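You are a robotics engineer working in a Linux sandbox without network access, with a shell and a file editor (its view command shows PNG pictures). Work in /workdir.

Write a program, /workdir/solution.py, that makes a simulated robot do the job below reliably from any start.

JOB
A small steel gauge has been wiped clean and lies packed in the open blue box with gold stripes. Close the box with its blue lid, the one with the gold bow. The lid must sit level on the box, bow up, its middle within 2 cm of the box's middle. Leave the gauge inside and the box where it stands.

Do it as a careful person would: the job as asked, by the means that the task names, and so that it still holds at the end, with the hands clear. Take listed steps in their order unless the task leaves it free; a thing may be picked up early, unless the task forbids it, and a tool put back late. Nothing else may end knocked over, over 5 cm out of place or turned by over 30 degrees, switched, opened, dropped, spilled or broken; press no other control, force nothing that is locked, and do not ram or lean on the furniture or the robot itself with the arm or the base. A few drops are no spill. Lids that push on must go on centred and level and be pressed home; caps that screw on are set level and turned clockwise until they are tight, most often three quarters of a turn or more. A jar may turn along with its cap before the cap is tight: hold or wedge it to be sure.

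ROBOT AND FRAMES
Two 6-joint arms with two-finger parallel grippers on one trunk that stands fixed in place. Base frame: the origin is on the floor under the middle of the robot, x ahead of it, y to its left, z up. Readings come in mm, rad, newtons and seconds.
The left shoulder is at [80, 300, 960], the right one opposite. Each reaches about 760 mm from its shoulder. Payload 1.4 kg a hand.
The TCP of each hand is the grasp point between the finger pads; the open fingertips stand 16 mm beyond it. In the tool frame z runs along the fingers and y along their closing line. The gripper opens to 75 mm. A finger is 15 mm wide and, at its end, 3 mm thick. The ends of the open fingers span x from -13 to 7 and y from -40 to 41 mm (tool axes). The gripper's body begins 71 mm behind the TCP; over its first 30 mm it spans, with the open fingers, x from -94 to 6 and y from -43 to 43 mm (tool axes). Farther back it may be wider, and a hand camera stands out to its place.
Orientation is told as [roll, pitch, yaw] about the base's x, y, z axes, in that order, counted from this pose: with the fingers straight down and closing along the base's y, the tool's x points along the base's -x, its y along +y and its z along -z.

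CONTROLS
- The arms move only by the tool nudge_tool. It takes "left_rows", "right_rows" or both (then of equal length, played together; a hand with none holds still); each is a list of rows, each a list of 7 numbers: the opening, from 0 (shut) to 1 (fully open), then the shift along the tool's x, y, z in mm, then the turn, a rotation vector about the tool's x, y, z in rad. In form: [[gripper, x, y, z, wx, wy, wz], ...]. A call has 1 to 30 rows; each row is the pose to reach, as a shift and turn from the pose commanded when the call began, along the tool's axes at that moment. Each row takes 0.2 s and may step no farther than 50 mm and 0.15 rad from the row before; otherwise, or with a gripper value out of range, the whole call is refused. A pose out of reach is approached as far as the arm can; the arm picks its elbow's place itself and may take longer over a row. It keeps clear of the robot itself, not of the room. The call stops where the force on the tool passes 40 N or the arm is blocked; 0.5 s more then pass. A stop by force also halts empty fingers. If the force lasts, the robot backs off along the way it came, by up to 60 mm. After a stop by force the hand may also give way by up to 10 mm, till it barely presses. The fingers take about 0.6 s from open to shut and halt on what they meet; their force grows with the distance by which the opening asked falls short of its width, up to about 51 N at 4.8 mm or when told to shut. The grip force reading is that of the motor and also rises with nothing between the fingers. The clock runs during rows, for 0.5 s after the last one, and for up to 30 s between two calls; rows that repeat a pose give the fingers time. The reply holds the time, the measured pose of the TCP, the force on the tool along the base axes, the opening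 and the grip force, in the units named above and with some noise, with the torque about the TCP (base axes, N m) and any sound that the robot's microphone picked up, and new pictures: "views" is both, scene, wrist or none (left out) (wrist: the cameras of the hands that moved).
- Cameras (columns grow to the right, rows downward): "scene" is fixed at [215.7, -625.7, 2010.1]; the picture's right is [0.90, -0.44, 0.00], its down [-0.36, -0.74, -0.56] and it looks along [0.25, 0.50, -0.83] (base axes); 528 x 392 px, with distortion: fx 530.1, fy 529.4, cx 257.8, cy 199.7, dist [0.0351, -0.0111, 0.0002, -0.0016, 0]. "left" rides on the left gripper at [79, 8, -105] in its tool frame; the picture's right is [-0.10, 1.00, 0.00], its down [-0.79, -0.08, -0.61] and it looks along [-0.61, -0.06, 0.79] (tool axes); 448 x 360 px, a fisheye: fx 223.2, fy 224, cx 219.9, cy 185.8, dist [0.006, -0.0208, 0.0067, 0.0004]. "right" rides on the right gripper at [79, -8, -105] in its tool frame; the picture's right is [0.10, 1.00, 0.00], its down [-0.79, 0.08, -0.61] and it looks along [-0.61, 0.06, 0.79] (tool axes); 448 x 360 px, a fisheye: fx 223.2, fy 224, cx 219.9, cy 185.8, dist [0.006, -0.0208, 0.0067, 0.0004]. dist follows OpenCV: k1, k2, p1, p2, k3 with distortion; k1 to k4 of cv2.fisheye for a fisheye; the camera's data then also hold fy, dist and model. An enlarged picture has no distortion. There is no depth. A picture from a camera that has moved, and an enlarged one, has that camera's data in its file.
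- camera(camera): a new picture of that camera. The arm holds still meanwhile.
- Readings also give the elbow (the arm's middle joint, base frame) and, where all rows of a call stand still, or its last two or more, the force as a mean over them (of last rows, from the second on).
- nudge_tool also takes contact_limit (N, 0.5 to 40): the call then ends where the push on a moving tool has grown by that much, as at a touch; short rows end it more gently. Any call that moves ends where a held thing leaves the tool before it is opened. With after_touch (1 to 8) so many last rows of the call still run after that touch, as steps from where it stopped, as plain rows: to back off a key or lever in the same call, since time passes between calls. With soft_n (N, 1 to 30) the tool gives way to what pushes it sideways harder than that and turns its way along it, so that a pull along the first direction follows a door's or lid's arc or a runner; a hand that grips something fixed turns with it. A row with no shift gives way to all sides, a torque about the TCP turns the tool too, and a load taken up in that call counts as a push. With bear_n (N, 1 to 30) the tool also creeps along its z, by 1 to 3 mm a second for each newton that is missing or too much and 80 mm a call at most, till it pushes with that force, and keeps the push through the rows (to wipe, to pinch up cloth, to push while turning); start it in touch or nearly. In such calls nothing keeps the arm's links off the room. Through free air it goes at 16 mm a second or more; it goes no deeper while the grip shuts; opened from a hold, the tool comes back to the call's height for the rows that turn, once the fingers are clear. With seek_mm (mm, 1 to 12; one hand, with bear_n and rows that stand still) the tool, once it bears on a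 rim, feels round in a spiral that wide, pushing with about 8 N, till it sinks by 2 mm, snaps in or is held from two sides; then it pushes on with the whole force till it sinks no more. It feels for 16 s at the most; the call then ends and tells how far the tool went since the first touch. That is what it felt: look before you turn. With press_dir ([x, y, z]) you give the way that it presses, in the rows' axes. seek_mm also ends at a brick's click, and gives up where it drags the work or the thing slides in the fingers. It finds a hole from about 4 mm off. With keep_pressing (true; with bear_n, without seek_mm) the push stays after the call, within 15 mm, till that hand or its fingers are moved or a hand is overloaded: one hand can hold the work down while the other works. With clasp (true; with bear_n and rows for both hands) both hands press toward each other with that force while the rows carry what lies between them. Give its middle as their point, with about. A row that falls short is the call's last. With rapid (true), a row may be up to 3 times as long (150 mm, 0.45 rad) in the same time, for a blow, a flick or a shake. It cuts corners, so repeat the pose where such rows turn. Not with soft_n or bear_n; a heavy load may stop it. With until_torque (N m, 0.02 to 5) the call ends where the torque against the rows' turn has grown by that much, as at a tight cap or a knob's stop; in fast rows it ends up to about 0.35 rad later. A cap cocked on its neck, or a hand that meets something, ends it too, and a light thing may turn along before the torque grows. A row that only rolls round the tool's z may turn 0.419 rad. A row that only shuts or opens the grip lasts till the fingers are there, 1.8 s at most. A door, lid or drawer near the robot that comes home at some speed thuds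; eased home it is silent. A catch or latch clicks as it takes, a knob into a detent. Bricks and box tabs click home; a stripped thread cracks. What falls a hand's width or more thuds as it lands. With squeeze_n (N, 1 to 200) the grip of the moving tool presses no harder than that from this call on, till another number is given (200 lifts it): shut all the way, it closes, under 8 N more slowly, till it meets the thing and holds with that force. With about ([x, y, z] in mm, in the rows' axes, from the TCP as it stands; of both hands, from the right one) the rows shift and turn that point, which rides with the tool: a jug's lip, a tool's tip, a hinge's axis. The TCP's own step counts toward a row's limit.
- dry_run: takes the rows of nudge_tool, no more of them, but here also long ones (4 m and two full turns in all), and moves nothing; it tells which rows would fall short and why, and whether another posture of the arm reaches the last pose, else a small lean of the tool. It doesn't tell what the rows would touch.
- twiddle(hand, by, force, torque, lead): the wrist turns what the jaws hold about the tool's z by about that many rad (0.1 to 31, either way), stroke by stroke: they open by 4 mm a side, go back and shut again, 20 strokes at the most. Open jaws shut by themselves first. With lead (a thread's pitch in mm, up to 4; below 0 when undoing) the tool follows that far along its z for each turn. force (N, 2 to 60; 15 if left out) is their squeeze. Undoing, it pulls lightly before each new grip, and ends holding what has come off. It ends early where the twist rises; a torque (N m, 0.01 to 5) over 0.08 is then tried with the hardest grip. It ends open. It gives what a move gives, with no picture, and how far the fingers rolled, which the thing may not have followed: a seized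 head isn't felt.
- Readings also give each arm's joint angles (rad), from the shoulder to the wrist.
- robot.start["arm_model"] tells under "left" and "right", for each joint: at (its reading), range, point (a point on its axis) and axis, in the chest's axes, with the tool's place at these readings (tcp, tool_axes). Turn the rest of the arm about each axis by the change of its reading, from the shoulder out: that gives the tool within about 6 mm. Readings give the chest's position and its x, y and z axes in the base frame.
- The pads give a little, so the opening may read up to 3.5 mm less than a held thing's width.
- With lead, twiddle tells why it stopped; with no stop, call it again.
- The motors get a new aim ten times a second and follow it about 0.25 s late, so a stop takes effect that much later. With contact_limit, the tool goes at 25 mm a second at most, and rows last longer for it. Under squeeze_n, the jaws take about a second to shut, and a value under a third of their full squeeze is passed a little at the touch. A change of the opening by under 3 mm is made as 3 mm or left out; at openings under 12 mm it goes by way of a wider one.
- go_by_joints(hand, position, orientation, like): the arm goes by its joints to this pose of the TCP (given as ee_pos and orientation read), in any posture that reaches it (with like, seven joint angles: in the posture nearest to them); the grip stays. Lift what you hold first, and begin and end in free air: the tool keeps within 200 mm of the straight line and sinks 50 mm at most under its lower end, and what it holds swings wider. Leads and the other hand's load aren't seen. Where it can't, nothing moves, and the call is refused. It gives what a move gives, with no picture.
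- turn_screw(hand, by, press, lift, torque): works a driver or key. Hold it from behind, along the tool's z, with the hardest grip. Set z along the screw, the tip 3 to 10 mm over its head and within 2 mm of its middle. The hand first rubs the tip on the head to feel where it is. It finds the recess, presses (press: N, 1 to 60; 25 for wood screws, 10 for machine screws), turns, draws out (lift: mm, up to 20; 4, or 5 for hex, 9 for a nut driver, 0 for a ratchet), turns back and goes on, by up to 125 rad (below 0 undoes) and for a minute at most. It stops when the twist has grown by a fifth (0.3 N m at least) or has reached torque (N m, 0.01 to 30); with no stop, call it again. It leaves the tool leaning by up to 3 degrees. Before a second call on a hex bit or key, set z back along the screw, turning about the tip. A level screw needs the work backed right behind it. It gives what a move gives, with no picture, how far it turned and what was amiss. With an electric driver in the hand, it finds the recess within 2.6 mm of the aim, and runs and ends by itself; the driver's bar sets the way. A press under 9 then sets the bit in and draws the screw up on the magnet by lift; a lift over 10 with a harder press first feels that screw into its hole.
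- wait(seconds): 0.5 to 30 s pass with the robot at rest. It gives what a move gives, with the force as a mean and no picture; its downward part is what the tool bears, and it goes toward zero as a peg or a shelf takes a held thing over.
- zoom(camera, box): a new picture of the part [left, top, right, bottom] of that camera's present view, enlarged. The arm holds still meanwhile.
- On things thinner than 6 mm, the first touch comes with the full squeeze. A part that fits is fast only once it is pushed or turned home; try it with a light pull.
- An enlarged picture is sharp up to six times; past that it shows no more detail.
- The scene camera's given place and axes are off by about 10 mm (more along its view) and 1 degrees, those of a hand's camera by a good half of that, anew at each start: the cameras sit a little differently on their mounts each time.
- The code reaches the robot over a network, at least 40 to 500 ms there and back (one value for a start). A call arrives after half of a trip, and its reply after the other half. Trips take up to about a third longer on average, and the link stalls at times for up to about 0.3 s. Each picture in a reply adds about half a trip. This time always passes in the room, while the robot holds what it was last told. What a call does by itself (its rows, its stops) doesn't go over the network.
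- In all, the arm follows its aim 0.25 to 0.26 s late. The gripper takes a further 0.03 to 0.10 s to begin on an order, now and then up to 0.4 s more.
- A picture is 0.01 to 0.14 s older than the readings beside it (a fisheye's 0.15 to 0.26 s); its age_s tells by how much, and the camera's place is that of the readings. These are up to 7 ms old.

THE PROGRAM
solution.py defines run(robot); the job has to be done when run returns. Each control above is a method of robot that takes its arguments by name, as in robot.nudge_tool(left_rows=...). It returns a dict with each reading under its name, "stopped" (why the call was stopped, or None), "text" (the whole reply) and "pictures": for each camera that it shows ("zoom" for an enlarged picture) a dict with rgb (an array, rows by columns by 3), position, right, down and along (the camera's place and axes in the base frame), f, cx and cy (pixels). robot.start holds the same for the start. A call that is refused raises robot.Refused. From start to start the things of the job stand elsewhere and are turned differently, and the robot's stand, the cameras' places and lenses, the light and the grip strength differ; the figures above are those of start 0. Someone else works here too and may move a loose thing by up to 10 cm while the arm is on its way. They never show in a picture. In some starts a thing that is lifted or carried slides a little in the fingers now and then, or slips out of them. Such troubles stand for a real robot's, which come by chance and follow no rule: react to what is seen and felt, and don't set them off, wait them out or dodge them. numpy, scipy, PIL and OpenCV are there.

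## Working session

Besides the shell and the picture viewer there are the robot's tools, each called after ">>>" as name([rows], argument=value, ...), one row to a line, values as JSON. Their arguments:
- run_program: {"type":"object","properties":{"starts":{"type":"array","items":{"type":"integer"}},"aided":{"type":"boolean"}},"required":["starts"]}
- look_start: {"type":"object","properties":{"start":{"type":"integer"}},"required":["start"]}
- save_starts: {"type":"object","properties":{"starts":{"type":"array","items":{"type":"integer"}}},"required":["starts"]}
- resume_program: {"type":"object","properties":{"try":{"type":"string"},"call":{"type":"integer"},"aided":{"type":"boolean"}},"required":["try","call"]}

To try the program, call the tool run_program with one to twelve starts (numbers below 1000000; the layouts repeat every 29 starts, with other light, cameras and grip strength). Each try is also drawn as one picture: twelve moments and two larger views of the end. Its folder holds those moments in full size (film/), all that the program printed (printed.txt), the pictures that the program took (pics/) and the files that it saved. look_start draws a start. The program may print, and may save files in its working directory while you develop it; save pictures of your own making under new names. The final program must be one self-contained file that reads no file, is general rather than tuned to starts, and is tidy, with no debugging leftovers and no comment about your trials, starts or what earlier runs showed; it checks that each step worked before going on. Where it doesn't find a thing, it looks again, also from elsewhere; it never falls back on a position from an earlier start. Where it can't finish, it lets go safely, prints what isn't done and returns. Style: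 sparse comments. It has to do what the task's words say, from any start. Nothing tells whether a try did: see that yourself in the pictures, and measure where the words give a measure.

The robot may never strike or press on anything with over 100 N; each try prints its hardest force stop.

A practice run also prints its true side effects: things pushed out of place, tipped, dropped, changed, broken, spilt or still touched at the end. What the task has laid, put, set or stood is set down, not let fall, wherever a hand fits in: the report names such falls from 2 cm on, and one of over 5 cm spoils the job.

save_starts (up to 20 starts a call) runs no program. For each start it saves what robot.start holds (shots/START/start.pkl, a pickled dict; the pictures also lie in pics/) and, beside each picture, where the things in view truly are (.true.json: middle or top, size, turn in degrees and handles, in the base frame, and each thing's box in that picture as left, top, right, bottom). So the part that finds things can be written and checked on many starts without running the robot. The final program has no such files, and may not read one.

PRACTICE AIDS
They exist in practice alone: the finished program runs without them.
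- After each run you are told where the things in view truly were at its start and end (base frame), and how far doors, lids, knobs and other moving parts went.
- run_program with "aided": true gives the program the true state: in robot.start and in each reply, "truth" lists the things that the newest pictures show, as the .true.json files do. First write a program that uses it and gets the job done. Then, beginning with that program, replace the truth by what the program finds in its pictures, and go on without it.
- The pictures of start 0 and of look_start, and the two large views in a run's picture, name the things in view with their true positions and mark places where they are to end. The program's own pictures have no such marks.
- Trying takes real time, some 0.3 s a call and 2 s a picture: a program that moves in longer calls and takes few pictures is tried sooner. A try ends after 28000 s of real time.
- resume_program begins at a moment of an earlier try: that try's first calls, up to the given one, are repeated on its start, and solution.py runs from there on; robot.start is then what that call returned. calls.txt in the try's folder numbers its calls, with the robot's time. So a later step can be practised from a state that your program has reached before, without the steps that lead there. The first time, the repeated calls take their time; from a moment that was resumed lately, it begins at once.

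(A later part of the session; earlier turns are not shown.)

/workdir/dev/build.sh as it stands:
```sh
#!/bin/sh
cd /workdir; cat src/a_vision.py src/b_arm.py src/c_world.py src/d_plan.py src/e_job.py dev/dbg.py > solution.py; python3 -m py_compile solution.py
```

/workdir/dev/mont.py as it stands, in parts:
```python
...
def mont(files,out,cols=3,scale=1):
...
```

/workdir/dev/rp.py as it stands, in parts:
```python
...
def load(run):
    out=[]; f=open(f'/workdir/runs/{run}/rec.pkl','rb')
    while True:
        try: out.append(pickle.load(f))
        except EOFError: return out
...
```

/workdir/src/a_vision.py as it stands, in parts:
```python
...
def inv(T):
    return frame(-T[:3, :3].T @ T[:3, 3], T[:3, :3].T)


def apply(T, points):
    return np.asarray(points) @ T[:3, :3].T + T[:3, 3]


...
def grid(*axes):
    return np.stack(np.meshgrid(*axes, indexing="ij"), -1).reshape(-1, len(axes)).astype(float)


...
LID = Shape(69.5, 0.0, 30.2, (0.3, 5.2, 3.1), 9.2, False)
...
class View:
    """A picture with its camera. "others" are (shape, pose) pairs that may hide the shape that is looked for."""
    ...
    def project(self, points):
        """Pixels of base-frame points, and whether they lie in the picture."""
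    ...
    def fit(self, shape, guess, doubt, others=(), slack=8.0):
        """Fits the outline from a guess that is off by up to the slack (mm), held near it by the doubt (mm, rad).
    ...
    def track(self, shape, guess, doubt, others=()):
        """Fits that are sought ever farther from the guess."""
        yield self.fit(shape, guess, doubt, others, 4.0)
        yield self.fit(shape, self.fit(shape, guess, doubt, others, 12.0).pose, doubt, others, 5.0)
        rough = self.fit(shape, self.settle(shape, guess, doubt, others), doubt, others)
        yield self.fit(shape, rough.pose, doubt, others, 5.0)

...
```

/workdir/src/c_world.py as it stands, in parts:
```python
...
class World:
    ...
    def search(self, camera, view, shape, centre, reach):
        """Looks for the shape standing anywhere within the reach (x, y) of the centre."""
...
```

```bash
cd /workdir; for s in 41 43 45 46 48 50 51 52 54 56; do echo "== $s"; grep -E "grasp|take|TROUBLE|STOPPED|lift" runs/017_start$s/dbg.txt | sed 's/  */ /g' | awk '{printf "%s\n",$0}' | cut -c1-70 | awk 'BEGIN{p=""} {print}' | head -30 | python3 -c "
import sys,re
prev=None
for l in sys.stdin:
    m=re.search(r'grasp \[(.*?)\] \[(.*?)\] (\S+)',l)
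    if m:
        v=[float(x) for x in (m[1]+' '+m[2]).split()]
        if prev is None or max(abs(a-b) for a,b in zip(v,prev))>2.5: print('  ',v,m[3])
        prev=v
    else: print(l.strip()); prev=None if 'take' in l else prev
"; tail -1 runs/017_start$s/calls.txt | cut -c1-60; done
```

```text
== 41
take right cost 0.00 lean 54 skew 0
   [-4.1, -0.7, 45.6, 5.9, -53.7, 0.2] 16.7
take left cost 0.13 lean 61 skew 0
   [-5.0, -0.3, 44.0, 5.6, -61.8, 0.0] 16.5
82 122.9 s camera
== 43
take right cost 0.01 lean 58 skew 0
   [-5.3, -0.5, 43.9, 5.2, -58.1, -0.5] 16.3
   [-5.0, -1.2, 48.1, 7.2, -60.0, -0.8] 16.7
take left cost 0.01 lean 57 skew 0
   [-5.3, -1.0, 44.1, 4.9, -56.2, 1.1] 16.3
   [-6.5, -1.1, 49.4, 6.2, -61.0, 0.0] 16.7
90 138.6 s camera
== 45
take right cost 0.00 lean 54 skew 0
   [-3.0, -0.6, 45.3, 5.6, -54.0, 0.5] 16.8
take left cost 0.01 lean 57 skew 0
   [-3.2, -0.6, 44.1, 6.2, -56.7, 0.9] 16.7
89 133.3 s camera
== 46
take right cost 0.00 lean 54 skew 0
   [-2.5, -0.2, 51.1, 6.4, -54.3, -0.2] 17.1
take left cost 0.03 lean 59 skew 0
   [-5.1, -0.7, 43.7, 6.1, -59.2, -0.3] 16.6
   [-4.4, -1.4, 43.5, 7.2, -59.5, 3.2] 16.6
81 132.6 s camera
== 48
take right cost 0.00 lean 54 skew 0
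   [-1.1, -0.6, 50.5, 9.2, -54.6, -0.3] 17.1
take left cost 0.01 lean 57 skew 0
   [-4.4, -0.7, 43.9, 5.8, -57.0, 0.5] 16.7
80 138.5 s camera
== 50
take right cost 0.00 lean 54 skew 0
   [-2.9, -0.6, 45.2, 6.8, -53.6, 0.3] 16.8
take left cost 0.14 lean 61 skew 0
   [-5.6, -0.6, 43.9, 6.3, -61.8, -0.2] 16.5
85 147.5 s camera
== 51
take left cost 0.51 lean 61 skew 0
   [-13.5, -2.3, 43.3, 6.1, -61.2, 0.3] 17.2
   [-13.0, -2.3, 42.7, 9.3, -61.5, 0.1] 16.8
57 108.4 s camera
== 52
take right cost 0.00 lean 54 skew 0
   [-2.2, -0.6, 43.7, 6.5, -54.0, 0.1] 17.1
take left cost 0.46 lean 61 skew 0
   [-5.5, -0.4, 42.8, 5.7, -61.2, 0.0] 16.5
99 190.7 s camera
== 54
take left cost 0.11 lean 61 skew 0
   [-3.8, -0.6, 44.3, 6.1, -60.9, 0.0] 16.8
55 98.2 s camera
== 56
take left cost 0.45 lean 61 skew 15
   [-2.0, -0.4, 42.9, 5.9, -61.7, 1.0] 16.8
64 96.3 s camera
```

```bash
cd /workdir; sh dev/build.sh
```

```text
(no output)
```

>>> run_program(starts=[53,1001,20002,300004,777,4242], aided=true)

```text
start 53: the program ran to its end; ended at 60 s after 42 calls; force stops 0; side effects: none; picture: runs/018_start53/film.png
truly, at the start (base frame, mm): box lid middle [644.0, 35.0, 926.0], turned 92.0 degrees; gift box middle [633.0, 200.0, 948.0], turned 90.0 degrees; flat-nose pliers moving handle middle [771.0, 250.0, 905.0], turned to 5.0 degrees (shut 0.0, open 30.0); flat-nose pliers middle [761.0, 278.0, 905.0], turned 170.0 degrees; round-nose pliers moving handle middle [779.0, 335.0, 905.0], turned to 5.0 degrees (shut 0.0, open 30.0); round-nose pliers middle [757.0, 360.0, 905.0], turned -175.0 degrees; swivel clasp middle [779.0, -334.0, 903.0], turned 84.0 degrees; dice keyring middle [776.0, -272.0, 909.0], turned 83.0 degrees; resin pendant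 middle [743.0, -90.0, 902.0], turned 90.0 degrees; flower charm middle [779.0, -396.0, 904.0], turned 89.0 degrees; resin bear keyring middle [782.0, -210.0, 915.0], turned 83.0 degrees; composing table bead cupboard door middle [474.0, 375.0, 485.0], turned to 0.0 degrees (shut 0.0, open 105.0); star charm middle [779.0, -458.0, 904.0], turned 99.0 degrees; composing table cord cupboard door middle [474.0, -175.0, 485.0], turned to 0.0 degrees (shut 0.0, open 105.0); heart charm middle [779.0, -520.0, 904.0], turned 100.0 degrees
truly, at the end (base frame, mm): box lid middle [644.0, 35.0, 926.0], turned 92.0 degrees; gift box middle [633.0, 200.0, 948.0], turned 90.0 degrees
truly, parts that move: flat-nose pliers moving handle turns from 0 (shut) to 30 (open) degrees: 5 at the start, 5 to 5 on the way, 5 at the end; round-nose pliers moving handle turns from 0 (shut) to 30 (open) degrees: 5 at the start, 5 to 5 on the way, 5 at the end; composing table bead cupboard door turns from 0 (shut) to 105 (open) degrees: 0 at the start, 0 to 0 on the way, 0 at the end; composing table cord cupboard door turns from 0 (shut) to 105 (open) degrees: 0 at the start, 0 to 0 on the way, 0 at the end
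Setback: no hand can take the lid where it lies
Setback: no hand can take the lid where it lies
Setback: no hand can take the lid where it lies
Setback: no hand can take the lid where it lies
Setback: no hand can take the lid where it lies
Setback: no hand can take the lid where it lies
Setback: no hand can take the lid where it lies
Setback: no hand can take the lid where it lies
Setback: no hand can take the lid where it lies
Setback: no hand can take the lid where it lies
Not done: the lid is not on the box.

start 1001: the program ran to its end; ended at 83 s after 56 calls; force stops 0; side effects: none; picture: runs/018_start1001/film.png
truly, at the start (base frame, mm): box lid middle [530.0, 30.0, 926.0], turned -176.0 degrees; gift box middle [527.0, 200.0, 948.0], turned 90.0 degrees; lobe gauge middle [516.0, 200.0, 907.0], turned 90.0 degrees; resin pendant middle [637.0, -90.0, 902.0], turned 90.0 degrees; flat-nose pliers moving handle middle [665.0, 250.0, 905.0], turned to 5.0 degrees (shut 0.0, open 30.0); flat-nose pliers middle [655.0, 278.0, 905.0], turned 170.0 degrees; resin pendant middle [712.0, -90.0, 902.0], turned 90.0 degrees; swivel clasp middle [779.0, -334.0, 903.0], turned 84.0 degrees; dice keyring middle [776.0, -272.0, 909.0], turned 83.0 degrees; flower charm middle [779.0, -396.0, 904.0], turned 89.0 degrees; resin bear keyring middle [782.0, -210.0, 915.0], turned 83.0 degrees; star charm middle [779.0, -458.0, 904.0], turned 99.0 degrees; composing table cord cupboard door middle [474.0, -175.0, 485.0], turned to 0.0 degrees (shut 0.0, open 105.0); composing table bead cupboard door middle [474.0, 375.0, 485.0], turned to 0.0 degrees (shut 0.0, open 105.0); resin pendant middle [787.0, -90.0, 902.0], turned 90.0 degrees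; heart charm middle [779.0, -520.0, 904.0], turned 100.0 degrees
truly, at the end (base frame, mm): box lid middle [528.0, 201.0, 997.0], turned 180.0 degrees; gift box middle [527.0, 200.0, 948.0], turned 90.0 degrees; flat-nose pliers moving handle middle [665.0, 250.0, 905.0], turned to 5.0 degrees (shut 0.0, open 30.0); flat-nose pliers middle [655.0, 278.0, 905.0], turned 170.0 degrees; resin pendant middle [637.0, -90.0, 902.0], turned 90.0 degrees; round-nose pliers moving handle middle [673.0, 335.0, 905.0], turned to 5.0 degrees (shut 0.0, open 30.0); round-nose pliers middle [651.0, 360.0, 905.0], turned -175.0 degrees; resin pendant middle [712.0, -90.0, 902.0], turned 90.0 degrees; bead mat middle [727.0, 100.0, 902.0], turned 90.0 degrees
truly, parts that move: flat-nose pliers moving handle turns from 0 (shut) to 30 (open) degrees: 5 at the start, 5 to 5 on the way, 5 at the end; composing table cord cupboard door turns from 0 (shut) to 105 (open) degrees: 0 at the start, 0 to 0 on the way, 0 at the end; composing table bead cupboard door turns from 0 (shut) to 105 (open) degrees: 0 at the start, 0 to 0 on the way, 0 at the end; round-nose pliers moving handle turns from 0 (shut) to 30 (open) degrees: 5 at the start, 5 to 5 on the way, 5 at the end
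The box is closed.

start 20002: the program ran to its end; ended at 153 s after 83 calls; force stops 0; side effects: none; picture: runs/018_start20002/film.png
truly, at the start (base frame, mm): box lid middle [585.0, -202.0, 926.0], turned -24.0 degrees; gift box middle [586.0, 150.0, 948.0], turned 90.0 degrees; lobe gauge middle [575.0, 150.0, 907.0], turned 90.0 degrees; resin pendant middle [696.0, -140.0, 902.0], turned 90.0 degrees; flat-nose pliers moving handle middle [724.0, 200.0, 905.0], turned to 5.0 degrees (shut 0.0, open 30.0); dice keyring middle [776.0, -322.0, 909.0], turned 83.0 degrees; swivel clasp middle [779.0, -384.0, 903.0], turned 84.0 degrees; resin bear keyring middle [782.0, -260.0, 915.0], turned 83.0 degrees; resin pendant middle [771.0, -140.0, 902.0], turned 90.0 degrees; composing table bead cupboard door middle [474.0, 325.0, 485.0], turned to 0.0 degrees (shut 0.0, open 105.0); composing table cord cupboard door middle [474.0, -225.0, 485.0], turned to 0.0 degrees (shut 0.0, open 105.0); flower charm middle [779.0, -446.0, 904.0], turned 89.0 degrees; star charm middle [779.0, -508.0, 904.0], turned 99.0 degrees
truly, at the end (base frame, mm): box lid middle [586.0, 150.0, 997.0], turned 0.0 degrees; gift box middle [586.0, 150.0, 948.0], turned 90.0 degrees; resin pendant middle [696.0, -140.0, 902.0], turned 90.0 degrees; flat-nose pliers moving handle middle [724.0, 200.0, 905.0], turned to 5.0 degrees (shut 0.0, open 30.0); flat-nose pliers middle [714.0, 228.0, 905.0], turned 170.0 degrees; round-nose pliers moving handle middle [732.0, 285.0, 905.0], turned to 5.0 degrees (shut 0.0, open 30.0); round-nose pliers middle [710.0, 310.0, 905.0], turned -175.0 degrees
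truly, parts that move: flat-nose pliers moving handle turns from 0 (shut) to 30 (open) degrees: 5 at the start, 5 to 5 on the way, 5 at the end; composing table bead cupboard door turns from 0 (shut) to 105 (open) degrees: 0 at the start, 0 to 0 on the way, 0 at the end; composing table cord cupboard door turns from 0 (shut) to 105 (open) degrees: 0 at the start, 0 to 0 on the way, 0 at the end; round-nose pliers moving handle turns from 0 (shut) to 30 (open) degrees: 5 at the start, 5 to 5 on the way, 5 at the end
The box is closed.

start 300004: the program ran to its end; ended at 138 s after 88 calls; force stops 0; side effects: none; picture: runs/018_start300004/film.png
truly, at the start (base frame, mm): box lid middle [608.0, -136.0, 926.0], turned -18.0 degrees; gift box middle [646.0, 150.0, 948.0], turned 90.0 degrees; lobe gauge middle [635.0, 150.0, 907.0], turned 90.0 degrees; resin pendant middle [756.0, -140.0, 902.0], turned 90.0 degrees; round-nose pliers middle [770.0, 310.0, 905.0], turned -175.0 degrees; round-nose pliers moving handle middle [792.0, 285.0, 905.0], turned to 5.0 degrees (shut 0.0, open 30.0); dice keyring middle [776.0, -322.0, 909.0], turned 83.0 degrees; flat-nose pliers moving handle middle [784.0, 200.0, 905.0], turned to 5.0 degrees (shut 0.0, open 30.0); flat-nose pliers middle [774.0, 228.0, 905.0], turned 170.0 degrees; swivel clasp middle [779.0, -384.0, 903.0], turned 84.0 degrees; resin bear keyring middle [782.0, -260.0, 915.0], turned 83.0 degrees; composing table bead cupboard door middle [474.0, 325.0, 485.0], turned to 0.0 degrees (shut 0.0, open 105.0); composing table cord cupboard door middle [474.0, -225.0, 485.0], turned to 0.0 degrees (shut 0.0, open 105.0); flower charm middle [779.0, -446.0, 904.0], turned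 89.0 degrees; star charm middle [779.0, -508.0, 904.0], turned 99.0 degrees
truly, at the end (base frame, mm): box lid middle [645.0, 151.0, 997.0], turned 0.0 degrees; gift box middle [645.0, 151.0, 948.0], turned 90.0 degrees
truly, parts that move: round-nose pliers moving handle turns from 0 (shut) to 30 (open) degrees: 5 at the start, 5 to 5 on the way, 5 at the end; flat-nose pliers moving handle turns from 0 (shut) to 30 (open) degrees: 5 at the start, 5 to 5 on the way, 5 at the end; composing table bead cupboard door turns from 0 (shut) to 105 (open) degrees: 0 at the start, 0 to 0 on the way, 0 at the end; composing table cord cupboard door turns from 0 (shut) to 105 (open) degrees: 0 at the start, 0 to 0 on the way, 0 at the end; bead scale tare key slides from 0 (shut) to 3 (open) mm: -0 at the start, -0 to -0 on the way, -0 at the end
The box is closed.

start 777: the program ran to its end; ended at 158 s after 89 calls; force stops 0; side effects: none; picture: runs/018_start777/film.png
truly, at the start (base frame, mm): box lid middle [612.0, -66.0, 926.0], turned 6.0 degrees; gift box middle [541.0, 100.0, 948.0], turned 90.0 degrees; lobe gauge middle [530.0, 100.0, 907.0], turned 90.0 degrees; resin pendant middle [651.0, -190.0, 902.0], turned 90.0 degrees; flat-nose pliers middle [669.0, 178.0, 905.0], turned 170.0 degrees; flat-nose pliers moving handle middle [679.0, 150.0, 905.0], turned to 5.0 degrees (shut 0.0, open 30.0); resin pendant middle [726.0, -190.0, 902.0], turned 90.0 degrees; resin bear keyring middle [782.0, -310.0, 915.0], turned 83.0 degrees; dice keyring middle [776.0, -372.0, 909.0], turned 83.0 degrees; composing table cord cupboard door middle [474.0, -275.0, 485.0], turned to 0.0 degrees (shut 0.0, open 105.0); composing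 table bead cupboard door middle [474.0, 275.0, 485.0], turned to 0.0 degrees (shut 0.0, open 105.0); swivel clasp middle [779.0, -434.0, 903.0], turned 84.0 degrees; resin pendant middle [801.0, -190.0, 902.0], turned 90.0 degrees; flower charm middle [779.0, -496.0, 904.0], turned 89.0 degrees
truly, at the end (base frame, mm): box lid middle [540.0, 101.0, 997.0], turned 0.0 degrees; gift box middle [541.0, 101.0, 948.0], turned 90.0 degrees; resin pendant middle [651.0, -190.0, 902.0], turned 90.0 degrees; round-nose pliers middle [665.0, 260.0, 905.0], turned -175.0 degrees; round-nose pliers moving handle middle [687.0, 235.0, 905.0], turned to 5.0 degrees (shut 0.0, open 30.0); flat-nose pliers middle [669.0, 178.0, 905.0], turned 170.0 degrees; flat-nose pliers moving handle middle [679.0, 150.0, 905.0], turned to 5.0 degrees (shut 0.0, open 30.0); resin pendant middle [726.0, -190.0, 902.0], turned 90.0 degrees
truly, parts that move: flat-nose pliers moving handle turns from 0 (shut) to 30 (open) degrees: 5 at the start, 5 to 5 on the way, 5 at the end; composing table cord cupboard door turns from 0 (shut) to 105 (open) degrees: 0 at the start, 0 to 0 on the way, 0 at the end; composing table bead cupboard door turns from 0 (shut) to 105 (open) degrees: 0 at the start, 0 to 0 on the way, 0 at the end; round-nose pliers moving handle turns from 0 (shut) to 30 (open) degrees: 5 at the start, 5 to 5 on the way, 5 at the end
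The box is closed.

start 4242: the program ran to its end; ended at 122 s after 81 calls; force stops 0; side effects: none; picture: runs/018_start4242/film.png
truly, at the start (base frame, mm): box lid middle [534.0, -144.0, 926.0], turned -179.0 degrees; gift box middle [594.0, 150.0, 948.0], turned 90.0 degrees; lobe gauge middle [583.0, 150.0, 907.0], turned 90.0 degrees; round-nose pliers middle [718.0, 310.0, 905.0], turned -175.0 degrees; round-nose pliers moving handle middle [740.0, 285.0, 905.0], turned to 5.0 degrees (shut 0.0, open 30.0); resin pendant middle [704.0, -140.0, 902.0], turned 90.0 degrees; flat-nose pliers middle [722.0, 228.0, 905.0], turned 170.0 degrees; flat-nose pliers moving handle middle [732.0, 200.0, 905.0], turned to 5.0 degrees (shut 0.0, open 30.0); dice keyring middle [776.0, -322.0, 909.0], turned 83.0 degrees; resin bear keyring middle [782.0, -260.0, 915.0], turned 83.0 degrees; swivel clasp middle [779.0, -384.0, 903.0], turned 84.0 degrees; composing table bead cupboard door middle [474.0, 325.0, 485.0], turned to 0.0 degrees (shut 0.0, open 105.0); resin pendant middle [779.0, -140.0, 902.0], turned 90.0 degrees; composing table cord cupboard door middle [474.0, -225.0, 485.0], turned to 0.0 degrees (shut 0.0, open 105.0); flower charm middle [779.0, -446.0, 904.0], turned 89.0 degrees; star charm middle [779.0, -508.0, 904.0], turned 99.0 degrees
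truly, at the end (base frame, mm): box lid middle [593.0, 150.0, 997.0], turned -180.0 degrees; gift box middle [594.0, 150.0, 948.0], turned 90.0 degrees; resin pendant middle [704.0, -140.0, 902.0], turned 90.0 degrees; flat-nose pliers moving handle middle [732.0, 200.0, 905.0], turned to 5.0 degrees (shut 0.0, open 30.0); flat-nose pliers middle [722.0, 228.0, 905.0], turned 170.0 degrees; round-nose pliers moving handle middle [740.0, 285.0, 905.0], turned to 5.0 degrees (shut 0.0, open 30.0); round-nose pliers middle [718.0, 310.0, 905.0], turned -175.0 degrees
truly, parts that move: round-nose pliers moving handle turns from 0 (shut) to 30 (open) degrees: 5 at the start, 5 to 5 on the way, 5 at the end; flat-nose pliers moving handle turns from 0 (shut) to 30 (open) degrees: 5 at the start, 5 to 5 on the way, 5 at the end; composing table bead cupboard door turns from 0 (shut) to 105 (open) degrees: 0 at the start, 0 to 0 on the way, 0 at the end; composing table cord cupboard door turns from 0 (shut) to 105 (open) degrees: 0 at the start, 0 to 0 on the way, 0 at the end; bead scale tare key slides from 0 (shut) to 3 (open) mm: -0 at the start, -0 to -0 on the way, -0 at the end
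The box is closed.
```

```bash
cd /workdir; cat runs/018_start53/dbg.txt | cut -c1-200 | head -30; ls runs/018_start53/pics | head -20; cat dev/p1.py; cat dev/lib.py
```

```text
calibrate True [  70.     6.8 -106. ]
calibrate True [  81.4   -6.4 -104.2]
survey
    search scene lid 0.27 [677.7 175.5 842.3] yaw 0.1 up [-0.3 -1. ]
    search left lid 0.47 [544.7 197.9 959.3] yaw 96.6 up [16.4  3.1]
    search right lid 0.41 [647.6 211.5 858.7] yaw 47.8 up [-12.3  -9.5]
    search scene box 0.49 [649.5 190.7 973.6] yaw 0.0 up [0.1 0.3]
    search left box 0.79 [638.3 206.1 991.5] yaw 2.0 up [0.7 3.5]
    see left box 0.79 0.78 [ 0.   0.  -5.5 -3.5  0.7 -0. ] [2.4 0.8 2.1 0.3 0.8 0.4]
#0    miss scene box 0.48 0.45
#1    see right box 0.82 0.81 [-30.8 -14.8 -41.4  -2.1   3.2  -0.1] [2.1 3.2 2.  0.8 0.6 0.8]
survey
    search scene lid 0.49 [661.2 119.8 885.9] yaw -15.3 up [-0.1  3. ]
    search left lid 0.79 [655.5  50.4 905.8] yaw 94.5 up [-0.4  0. ]
    see left lid 0.79 0.79 [ 0.   0.   5.8 -0.  -0.4 -0. ] [2.3 1.1 1.5 0.5 0.5 0.5]
#2    miss scene lid 0.40 0.30
#3    see right lid 0.79 0.78 [-2.7 -4.7 -3.8  0.2  1.  -1. ] [2.5 1.6 1.6 0.5 0.5 0.5]
  t=15 box [640.1 211.  996.6] yaw 0.3 up [-0.  0.] | lid [654.2  44.6 900.2] yaw 93.3 up [ 0. -0.] | rel [  13.  -166.5  -96.4] yaw 93.0 up [ 0. -0.]
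     truth ([633.0, 200.0, 948.0], 90.0, 0) ([644.0, 35.0, 926.0], 92.0, 0)
     offsets [ 0.1 -0.1 -0.3  0.2  1.5 -3.7] [ 0.2 -0.4 -0.4 -3.2 -0.5  1.9]
TROUBLE no hand can take the lid where it lies
survey
#4    miss scene lid 0.00 -0.03
#5    see left lid 0.73 0.73 [-0.9  2.9 -4.7  0.6  0.5  0.2] [3.6 3.3 2.6 0.8 0.6 0.7]
#6    see right lid 0.75 0.75 [1.5 1.4 0.3 0.2 0.3 0. ] [2.9 2.6 1.7 0.6 0.6 0.8]
#7    miss scene box 0.55 0.52
#8    see left box 0.79 0.78 [ 0.5 -0.1  1.4  0.5  0.   1.2] [2.3 0.7 1.9 0.3 0.8 0.4]
#9    see right box 0.90 0.90 [-0.7  1.4 -0.8 -0.2 -0.4 -0.1] [2.2 3.1 1.6 0.7 0.6 0.9]
  t=22 box [641.6 208.9 996.8] yaw 1.1 up [-0.  0.] | lid [655.   42.8 900.1] yaw 93.0 up [0. 0.] | rel [  10.1 -166.3  -96.8] yaw 91.9 up [ 0. -0.]
     truth ([633.0, 200.0, 948.0], 90.0, 0) ([644.0, 35.0, 926.0], 92.0, 0)
000_left.json
000_left.png
000_right.json
000_right.png
000_scene.json
000_scene.png
004_scene.json
004_scene.png
005_left.json
005_left.png
006_right.json
006_right.png
010_scene.json
010_scene.png
011_left.json
011_left.png
012_right.json
012_right.png
016_scene.json
016_scene.png
exec(open('/workdir/dev/lib.py').read())
import sys
def pd(p): 
    if p is None: return None
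    return f"{p.arm.name[0]} c={p.cost:.2f} lean={np.degrees(np.arccos(-p.grasp[2,2])):.0f} x={p.grasp[0,3]:.0f} skew={np.degrees(p.skew):.0f}"
for i in map(int,sys.argv[1:]) if sys.argv[1:] else range(29):
    s,d=shot(i); r=types.SimpleNamespace(start=s)
    arms=[Arm(r,n,dict(s)) for n in ('left','right')]; w=World(r,arms)
    w.pose[BOX]=upright(*d['gift box']['centre'][:2],997,0); w.pose[LID]=lid=upright(*d['box lid']['centre'][:2],900,rad(d['box lid']['yaw']))
    P=Planner(w,arms); P.note_table(); t0=time.time()
    c=P.closing(lid); st=P.staging(lid)
    print(i,'direct',pd(c),'| stage',(pd(st[0]),pd(P.closing(st[1]))) if st else None,f'{time.time()-t0:.1f}s')
print([P.cost(arms[0],[P.rest(arms[0],l)]) for l in LOOKOUTS])
import pickle,json,time,types,os
os.chdir('/workdir')
for f in ('src/a_vision','src/b_arm','src/c_world','src/d_plan','src/e_job','dev/dbg'): exec(open(f'/workdir/{f}.py').read())
def shot(i):
    s=pickle.load(open(f'shots/{i}/start.pkl','rb'))
    return s,{x['name']:x for x in json.load(open(f'shots/{i}/pics/000_scene.true.json'))['things']}
```

View /workdir/runs/018_start53/film.png

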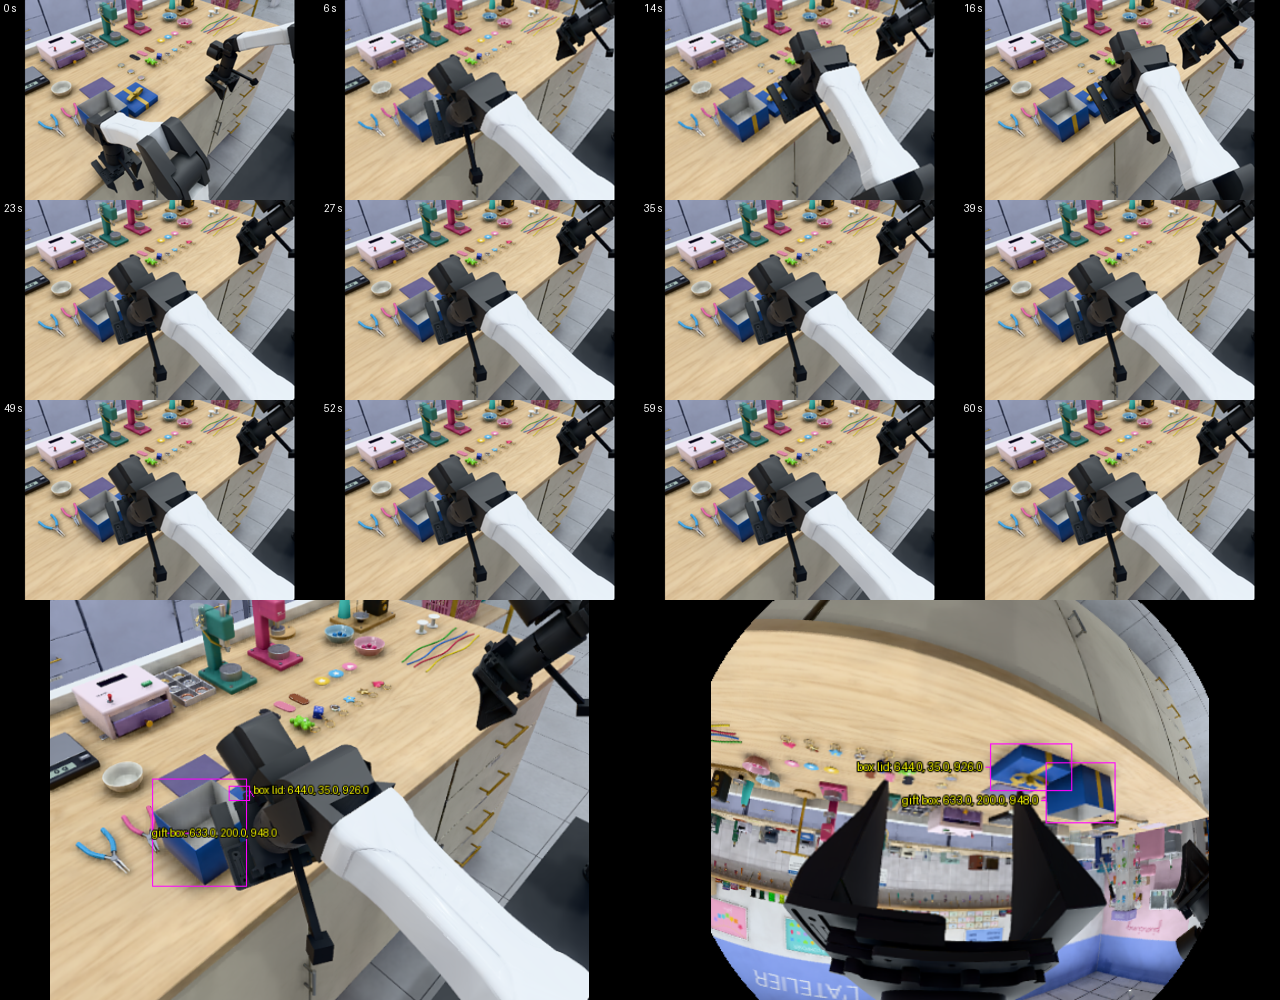

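```bash
cd /workdir; ls dev; ls runs/016_start24/pics | head -30 | tr '\n' ' '; grep -E "take|grasp" runs/01[2-6]_start24/dbg.txt | sed 's/  */ /g' | awk -F: '{c[$1]++; if(c[$1]<=4) print}' | cut -c1-110; cat dev/mont.py; python3 -c "
import json
for t in json.load(open('shots/24/pics/000_scene.true.json'))['things']:
    if 'lid' in t['name']: print(t)"
```

```text
base.py
build.sh
dbg.py
e1.py
fr.py
ins.py
kin.py
lib.py
m.png
m0.png
m1.png
m12.png
m24.png
m36.png
mont.py
p1.py
p2.py
p3.py
p4.py
reach.py
rp.py
rq.py
s.sh
summ.py
t1.py
t2.py
t3.py
t4.py
v1.py
v2.py
v3.py
v4.py
v5.py
v6.py
v7.py
vt.py
x1.py
000_left.json 000_left.png 000_right.json 000_right.png 000_scene.json 000_scene.png 004_scene.json 004_scene.png 005_left.json 005_left.png 006_right.json 006_right.png 009_left.json 009_left.png 014_left.json 014_left.png 022_scene.json 022_scene.png 023_left.json 023_left.png 024_right.json 024_right.png 027_left.json 027_left.png 032_left.json 032_left.png 040_scene.json 040_scene.png 041_left.json 041_left.png runs/012_start24/dbg.txt:take right cost 4.07 lean 61 skew -45
runs/012_start24/dbg.txt: grasp [-53.6 -6.3 46.5] [ 10.5 -74.4 -4.6] 17.8
runs/012_start24/dbg.txt: grasp [-53.8 -6.7 46.9] [ 11.6 -74.5 -4.8] 17.8
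runs/012_start24/dbg.txt:take left cost 3.62 lean 58 skew -45
runs/013_start24/dbg.txt:TROUBLE no hand can take the lid where it lies
runs/013_start24/dbg.txt:TROUBLE no hand can take the lid where it lies
runs/013_start24/dbg.txt:TROUBLE no hand can take the lid where it lies
runs/013_start24/dbg.txt:TROUBLE no hand can take the lid where it lies
runs/015_start24/dbg.txt:take right cost 3.85 lean 61 skew -45
runs/015_start24/dbg.txt: grasp [-20.2 -2.1 43.3] [ 5.6 -62. -0.5] 17.5
runs/015_start24/dbg.txt: grasp [-20.1 -2.2 43.2] [ 5.6 -61.6 -0.1] 17.1
runs/015_start24/dbg.txt: grasp [-21.2 -2. 44.4] [ 6. -62.1 -0.2] 17.1
runs/016_start24/dbg.txt:take right cost 4.32 lean 61 skew -45
runs/016_start24/dbg.txt: grasp [-36.8 -4.5 43.5] [ 9.5 -62.5 -1.3] 17.5
runs/016_start24/dbg.txt:take left cost 4.37 lean 61 skew -45
runs/016_start24/dbg.txt: grasp [-33.5 -5.1 45.5] [ 10.2 -61.1 -0.7] 17.5
import sys,numpy as np
from PIL import Image, ImageDraw
def mont(files,out,cols=3,scale=1):
    ims=[Image.open(f).convert('RGB') if isinstance(f,str) else Image.fromarray(f) for f in files]
    W=max(i.width for i in ims);H=max(i.height for i in ims)
    rows=(len(ims)+cols-1)//cols
    M=Image.new('RGB',(W*cols,H*rows))
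    for k,(i,f) in enumerate(zip(ims,files)):
        if isinstance(f,str): ImageDraw.Draw(i).text((3,3),f.split('/')[-1],fill=(255,0,255))
        M.paste(i,(W*(k%cols),H*(k//cols)))
    if scale!=1: M=M.resize((int(M.width*scale),int(M.height*scale)),Image.LANCZOS)
    M.save(out)
if __name__=='__main__':
    mont(sys.argv[3:],'/workdir/dev/m.png',int(sys.argv[1]),float(sys.argv[2]))
{'name': 'box lid', 'centre': [644.0, 35.0, 926.0], 'size': [139.0, 139.0, 52.0], 'yaw': 92.0, 'tilt': 0, 'foot_top_z': [900.0, 952.0], 'box': [259, 166, 333, 225]}
```

```bash
cd /workdir; cat runs/016_start24/calls.txt | head -20 | cut -c1-60; python3 - <<'P'
import sys; sys.path.insert(0,'dev')
from mont import mont
import glob
f=sorted(glob.glob('runs/016_start24/pics/*right.png'))[:8]; print(f)
f=sorted(glob.glob('runs/015_start24/pics/*right.png'))[:8]; print(f)
mont(f[1:7],'dev/m.png',3,1)
P
```

```text
1 3.1 s nudge_tool
2 6.1 s nudge_tool
3 6.2 s camera
4 6.3 s camera
5 6.5 s camera
6 14.6 s nudge_tool
7 14.7 s camera
8 20.7 s nudge_tool
9 22.7 s nudge_tool
10 23.8 s nudge_tool
11 23.9 s camera
12 26.8 s nudge_tool
13 29.0 s nudge_tool
14 31.6 s nudge_tool
15 32.9 s nudge_tool
16 35.5 s nudge_tool
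17 35.6 s camera
18 35.7 s camera
19 35.8 s camera
20 42.2 s nudge_tool
['runs/016_start24/pics/000_right.png', 'runs/016_start24/pics/006_right.png', 'runs/016_start24/pics/024_right.png', 'runs/016_start24/pics/042_right.png', 'runs/016_start24/pics/045_right.png', 'runs/016_start24/pics/048_right.png', 'runs/016_start24/pics/056_right.png', 'runs/016_start24/pics/058_right.png']
['runs/015_start24/pics/000_right.png', 'runs/015_start24/pics/006_right.png', 'runs/015_start24/pics/024_right.png', 'runs/015_start24/pics/042_right.png', 'runs/015_start24/pics/045_right.png', 'runs/015_start24/pics/048_right.png', 'runs/015_start24/pics/053_right.png', 'runs/015_start24/pics/056_right.png']
```

View /workdir/dev/m.png

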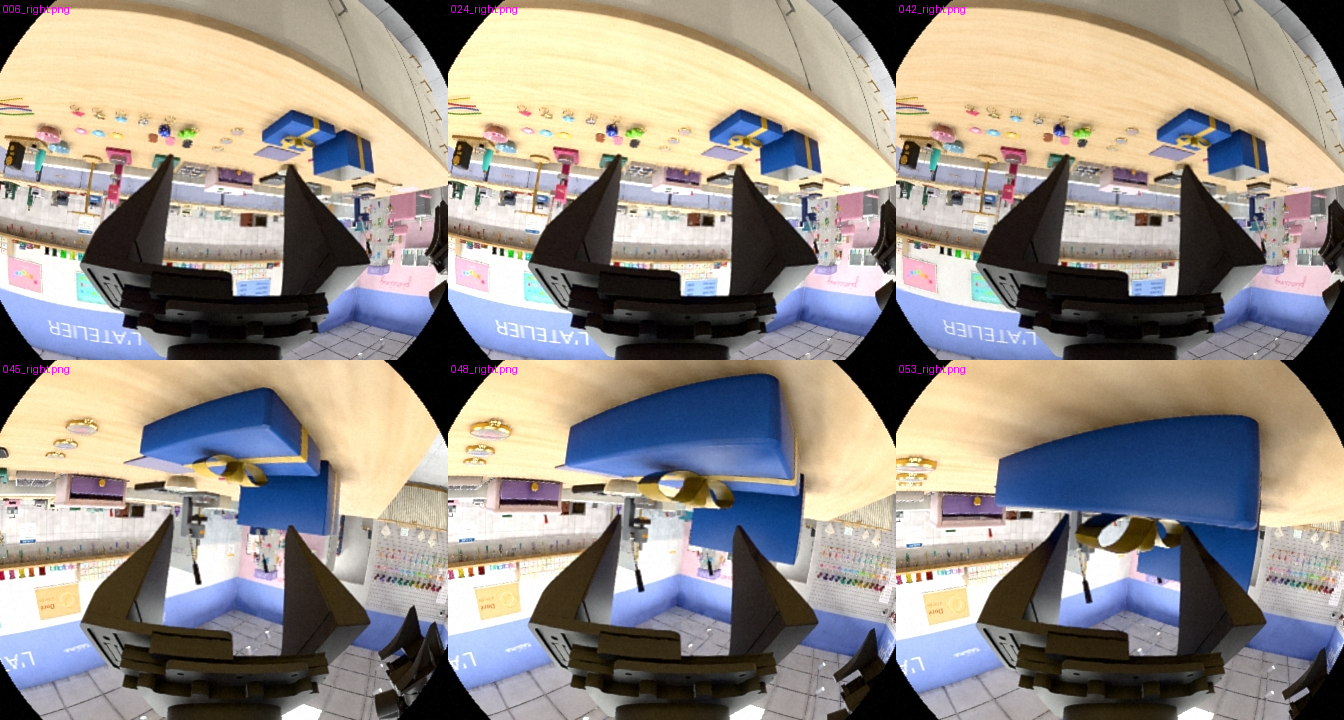

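```bash
cd /workdir; ls runs/018_start1001/pics/*.png | tail -22 | xargs -n1 basename | tr '\n' ' '; cat > dev/bow.py <<'P'
exec(open('/workdir/dev/lib.py').read())
import sys; sys.path.insert(0,'dev')
from mont import mont
recs=[]
with open('runs/018_start1001/rec.pkl','rb') as f:
    while True:
        try: recs.append(pickle.load(f))
        except EOFError: break
ims=[]
for r in recs[-14:]:
    if r['box']: continue
    v=View(r['pic'],r['pose']); fit=list(v.track(LID,r['guess'],r['doubt']))[0]
    eye=apply(inv(fit.pose),v.eye); print(r['n'],v.size,fit.support,eye)
    # rectify on a plane
    if eye[2]>300:
        g=grid(np.arange(-70,70,.25),np.arange(-70,70,.25),[40]); n=560,560
    else:
        g=grid(np.arange(-70,70,.25),[0],np.arange(90,-50,-.25)); n=560,560
    px=v.project(apply(fit.pose,g))[0].reshape(*n,2).transpose(1,0,2).astype(np.float32)
    im=cv2.remap(v.rgb,px[...,0],px[...,1],cv2.INTER_CUBIC).clip(0,255).astype(np.uint8).copy()
    im[::40,::4]=255; im[::4,::40]=255
    ims.append(im)
mont(ims[-3:],'dev/m.png',3,.8)
P
python3 dev/bow.py
```

```text
027_zoom.png 031_left.png 032_zoom.png 033_zoom.png 037_left.png 038_zoom.png 039_zoom.png 042_left.png 043_zoom.png 044_zoom.png 047_left.png 048_zoom.png 049_zoom.png 051_left.png 052_zoom.png 053_zoom.png 058_zoom.png 059_zoom.png 060_zoom.png 064_scene.png 065_left.png 066_right.png 48 [528 393] 0.9097269338957796 [ 22.6 310.7 735.7]
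49 [448 448] 0.8990384615384616 [-212.7  -12.   118.3]
50 [448 448] 0.81875 [  -6.9 -334.8   50.8]
51 [528 392] 0.8695318472637106 [ 17.4 359.1 717. ]
52 [448 360] 0.694300518134715 [-284.9  116.6  194.5]
53 [448 360] 0.5338983050847458 [-276.7 -514.   176.1]
```

View /workdir/dev/m.png

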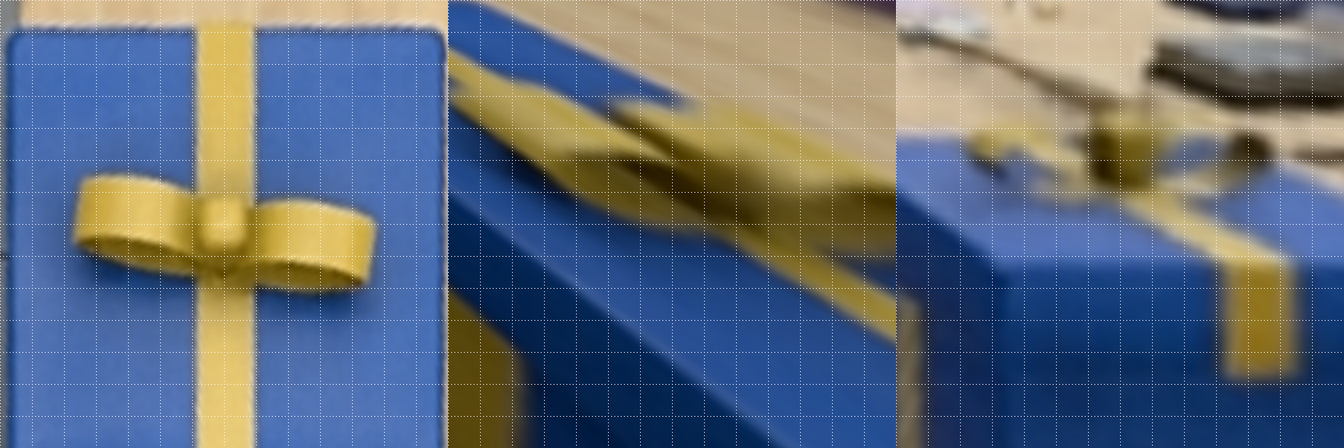

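```bash
cd /workdir; cp -r src src_018; sh dev/s.sh 016_start24 150 | head -24; cat dev/p4.py
```

```text
survey
    search scene lid 0.78 [648.2 67.2 896.4] yaw 92.0 up [-0.5 -0.6]
    sl.78 ll-#0 rl-#1
    search scene box 0.74 [634.1 232.6 993.1] yaw 0.2 up [-0.5 -0.9]
 t=6 box [637.1 217.2 996.7] rel [10.7 -165.7 -96.7] yaw 91.6 up [0. 0.] || box 633,200 y90 rel 11,-165,-97 y92 t0
    sb.73 lb.78 rb.77
drag left [-28.3 -16.4 0. ] [595.7 28.2 945.8] yaw -26.9 up [39.1 -19.9]
    ll.74 ll.83
  press [2.1, 0.0, 3.4] [-11.6 6.1 2.9]
  press [4.2, -2.5, 3.4]
survey
 t=36 box [636. 207.3 997.4] rel [11.6 -166. -96.8] yaw 92.0 up [0. -0.] || box 633,200 y90 rel 12,-165,-97 y92 t0
    sl.74 ll.64 rl.74 sb.73 lb.77 rb.81
drag left [-27.5 -15.9 0. ] [594.9 18. 946.4] yaw -27.8 up [38.8 -20.5]
    ll.76 ll.84
  press [2.4, -0.3, 4.1] [-11.3 6.4 3.4]
  press [3.9, -3.2, 2.8]
survey
 t=63 box [636.2 205.5 997.5] rel [12.5 -166.7 -97. ] yaw 92.0 up [0. -0.] || box 633,200 y90 rel 12,-166,-97 y92 t0
    sl.75 ll.66 rl.75 sb.73 lb.76 rb.83
take right cost 4.32 lean 61 skew -45
  grasp [-36.8 -4.5 43.5] [9.5 -62.5 -1.3] 17.5 rl.72 rl.69 rl.92 rl.84
TROUBLE a pose is out of the right arm's reach
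TROUBLE a pose is out of the right arm's reach
exec(open('/workdir/dev/lib.py').read())
s,d=shot(0); r=types.SimpleNamespace(start=s)
arms=[Arm(r,n,dict(s)) for n in ('left','right')]; w=World(r,arms)
w.pose[BOX]=upright(630,200,997,0); P=Planner(w,arms); P.nearest_x=580
from multiprocessing import Pool
def f(a):
    x,y=a; out=''
    for yaw in range(0,180,15):
        lid=upright(x,y,900,rad(yaw))
        if P.lid_gap([lid])[0]<2: out+=' '; continue
        c=[p.cost for arm in arms for p in P.picks(arm,lid,(35,48,58,61),(0,15,-15,25,-25,35,-35,45,-45))]
        out+='X' if not c else str(int(min(c)))
    return out
xs=(560,600,640,680,720,750); ys=(-330,-250,-170,-90,-30,30)
with Pool(os.cpu_count()) as p: res=p.map(f,[(x,y) for y in ys for x in xs])
print('     ',*[f'{x:<12d}' for x in xs])
for i,y in enumerate(ys): print(f'{y:5d}',*res[i*len(xs):(i+1)*len(xs)])
```

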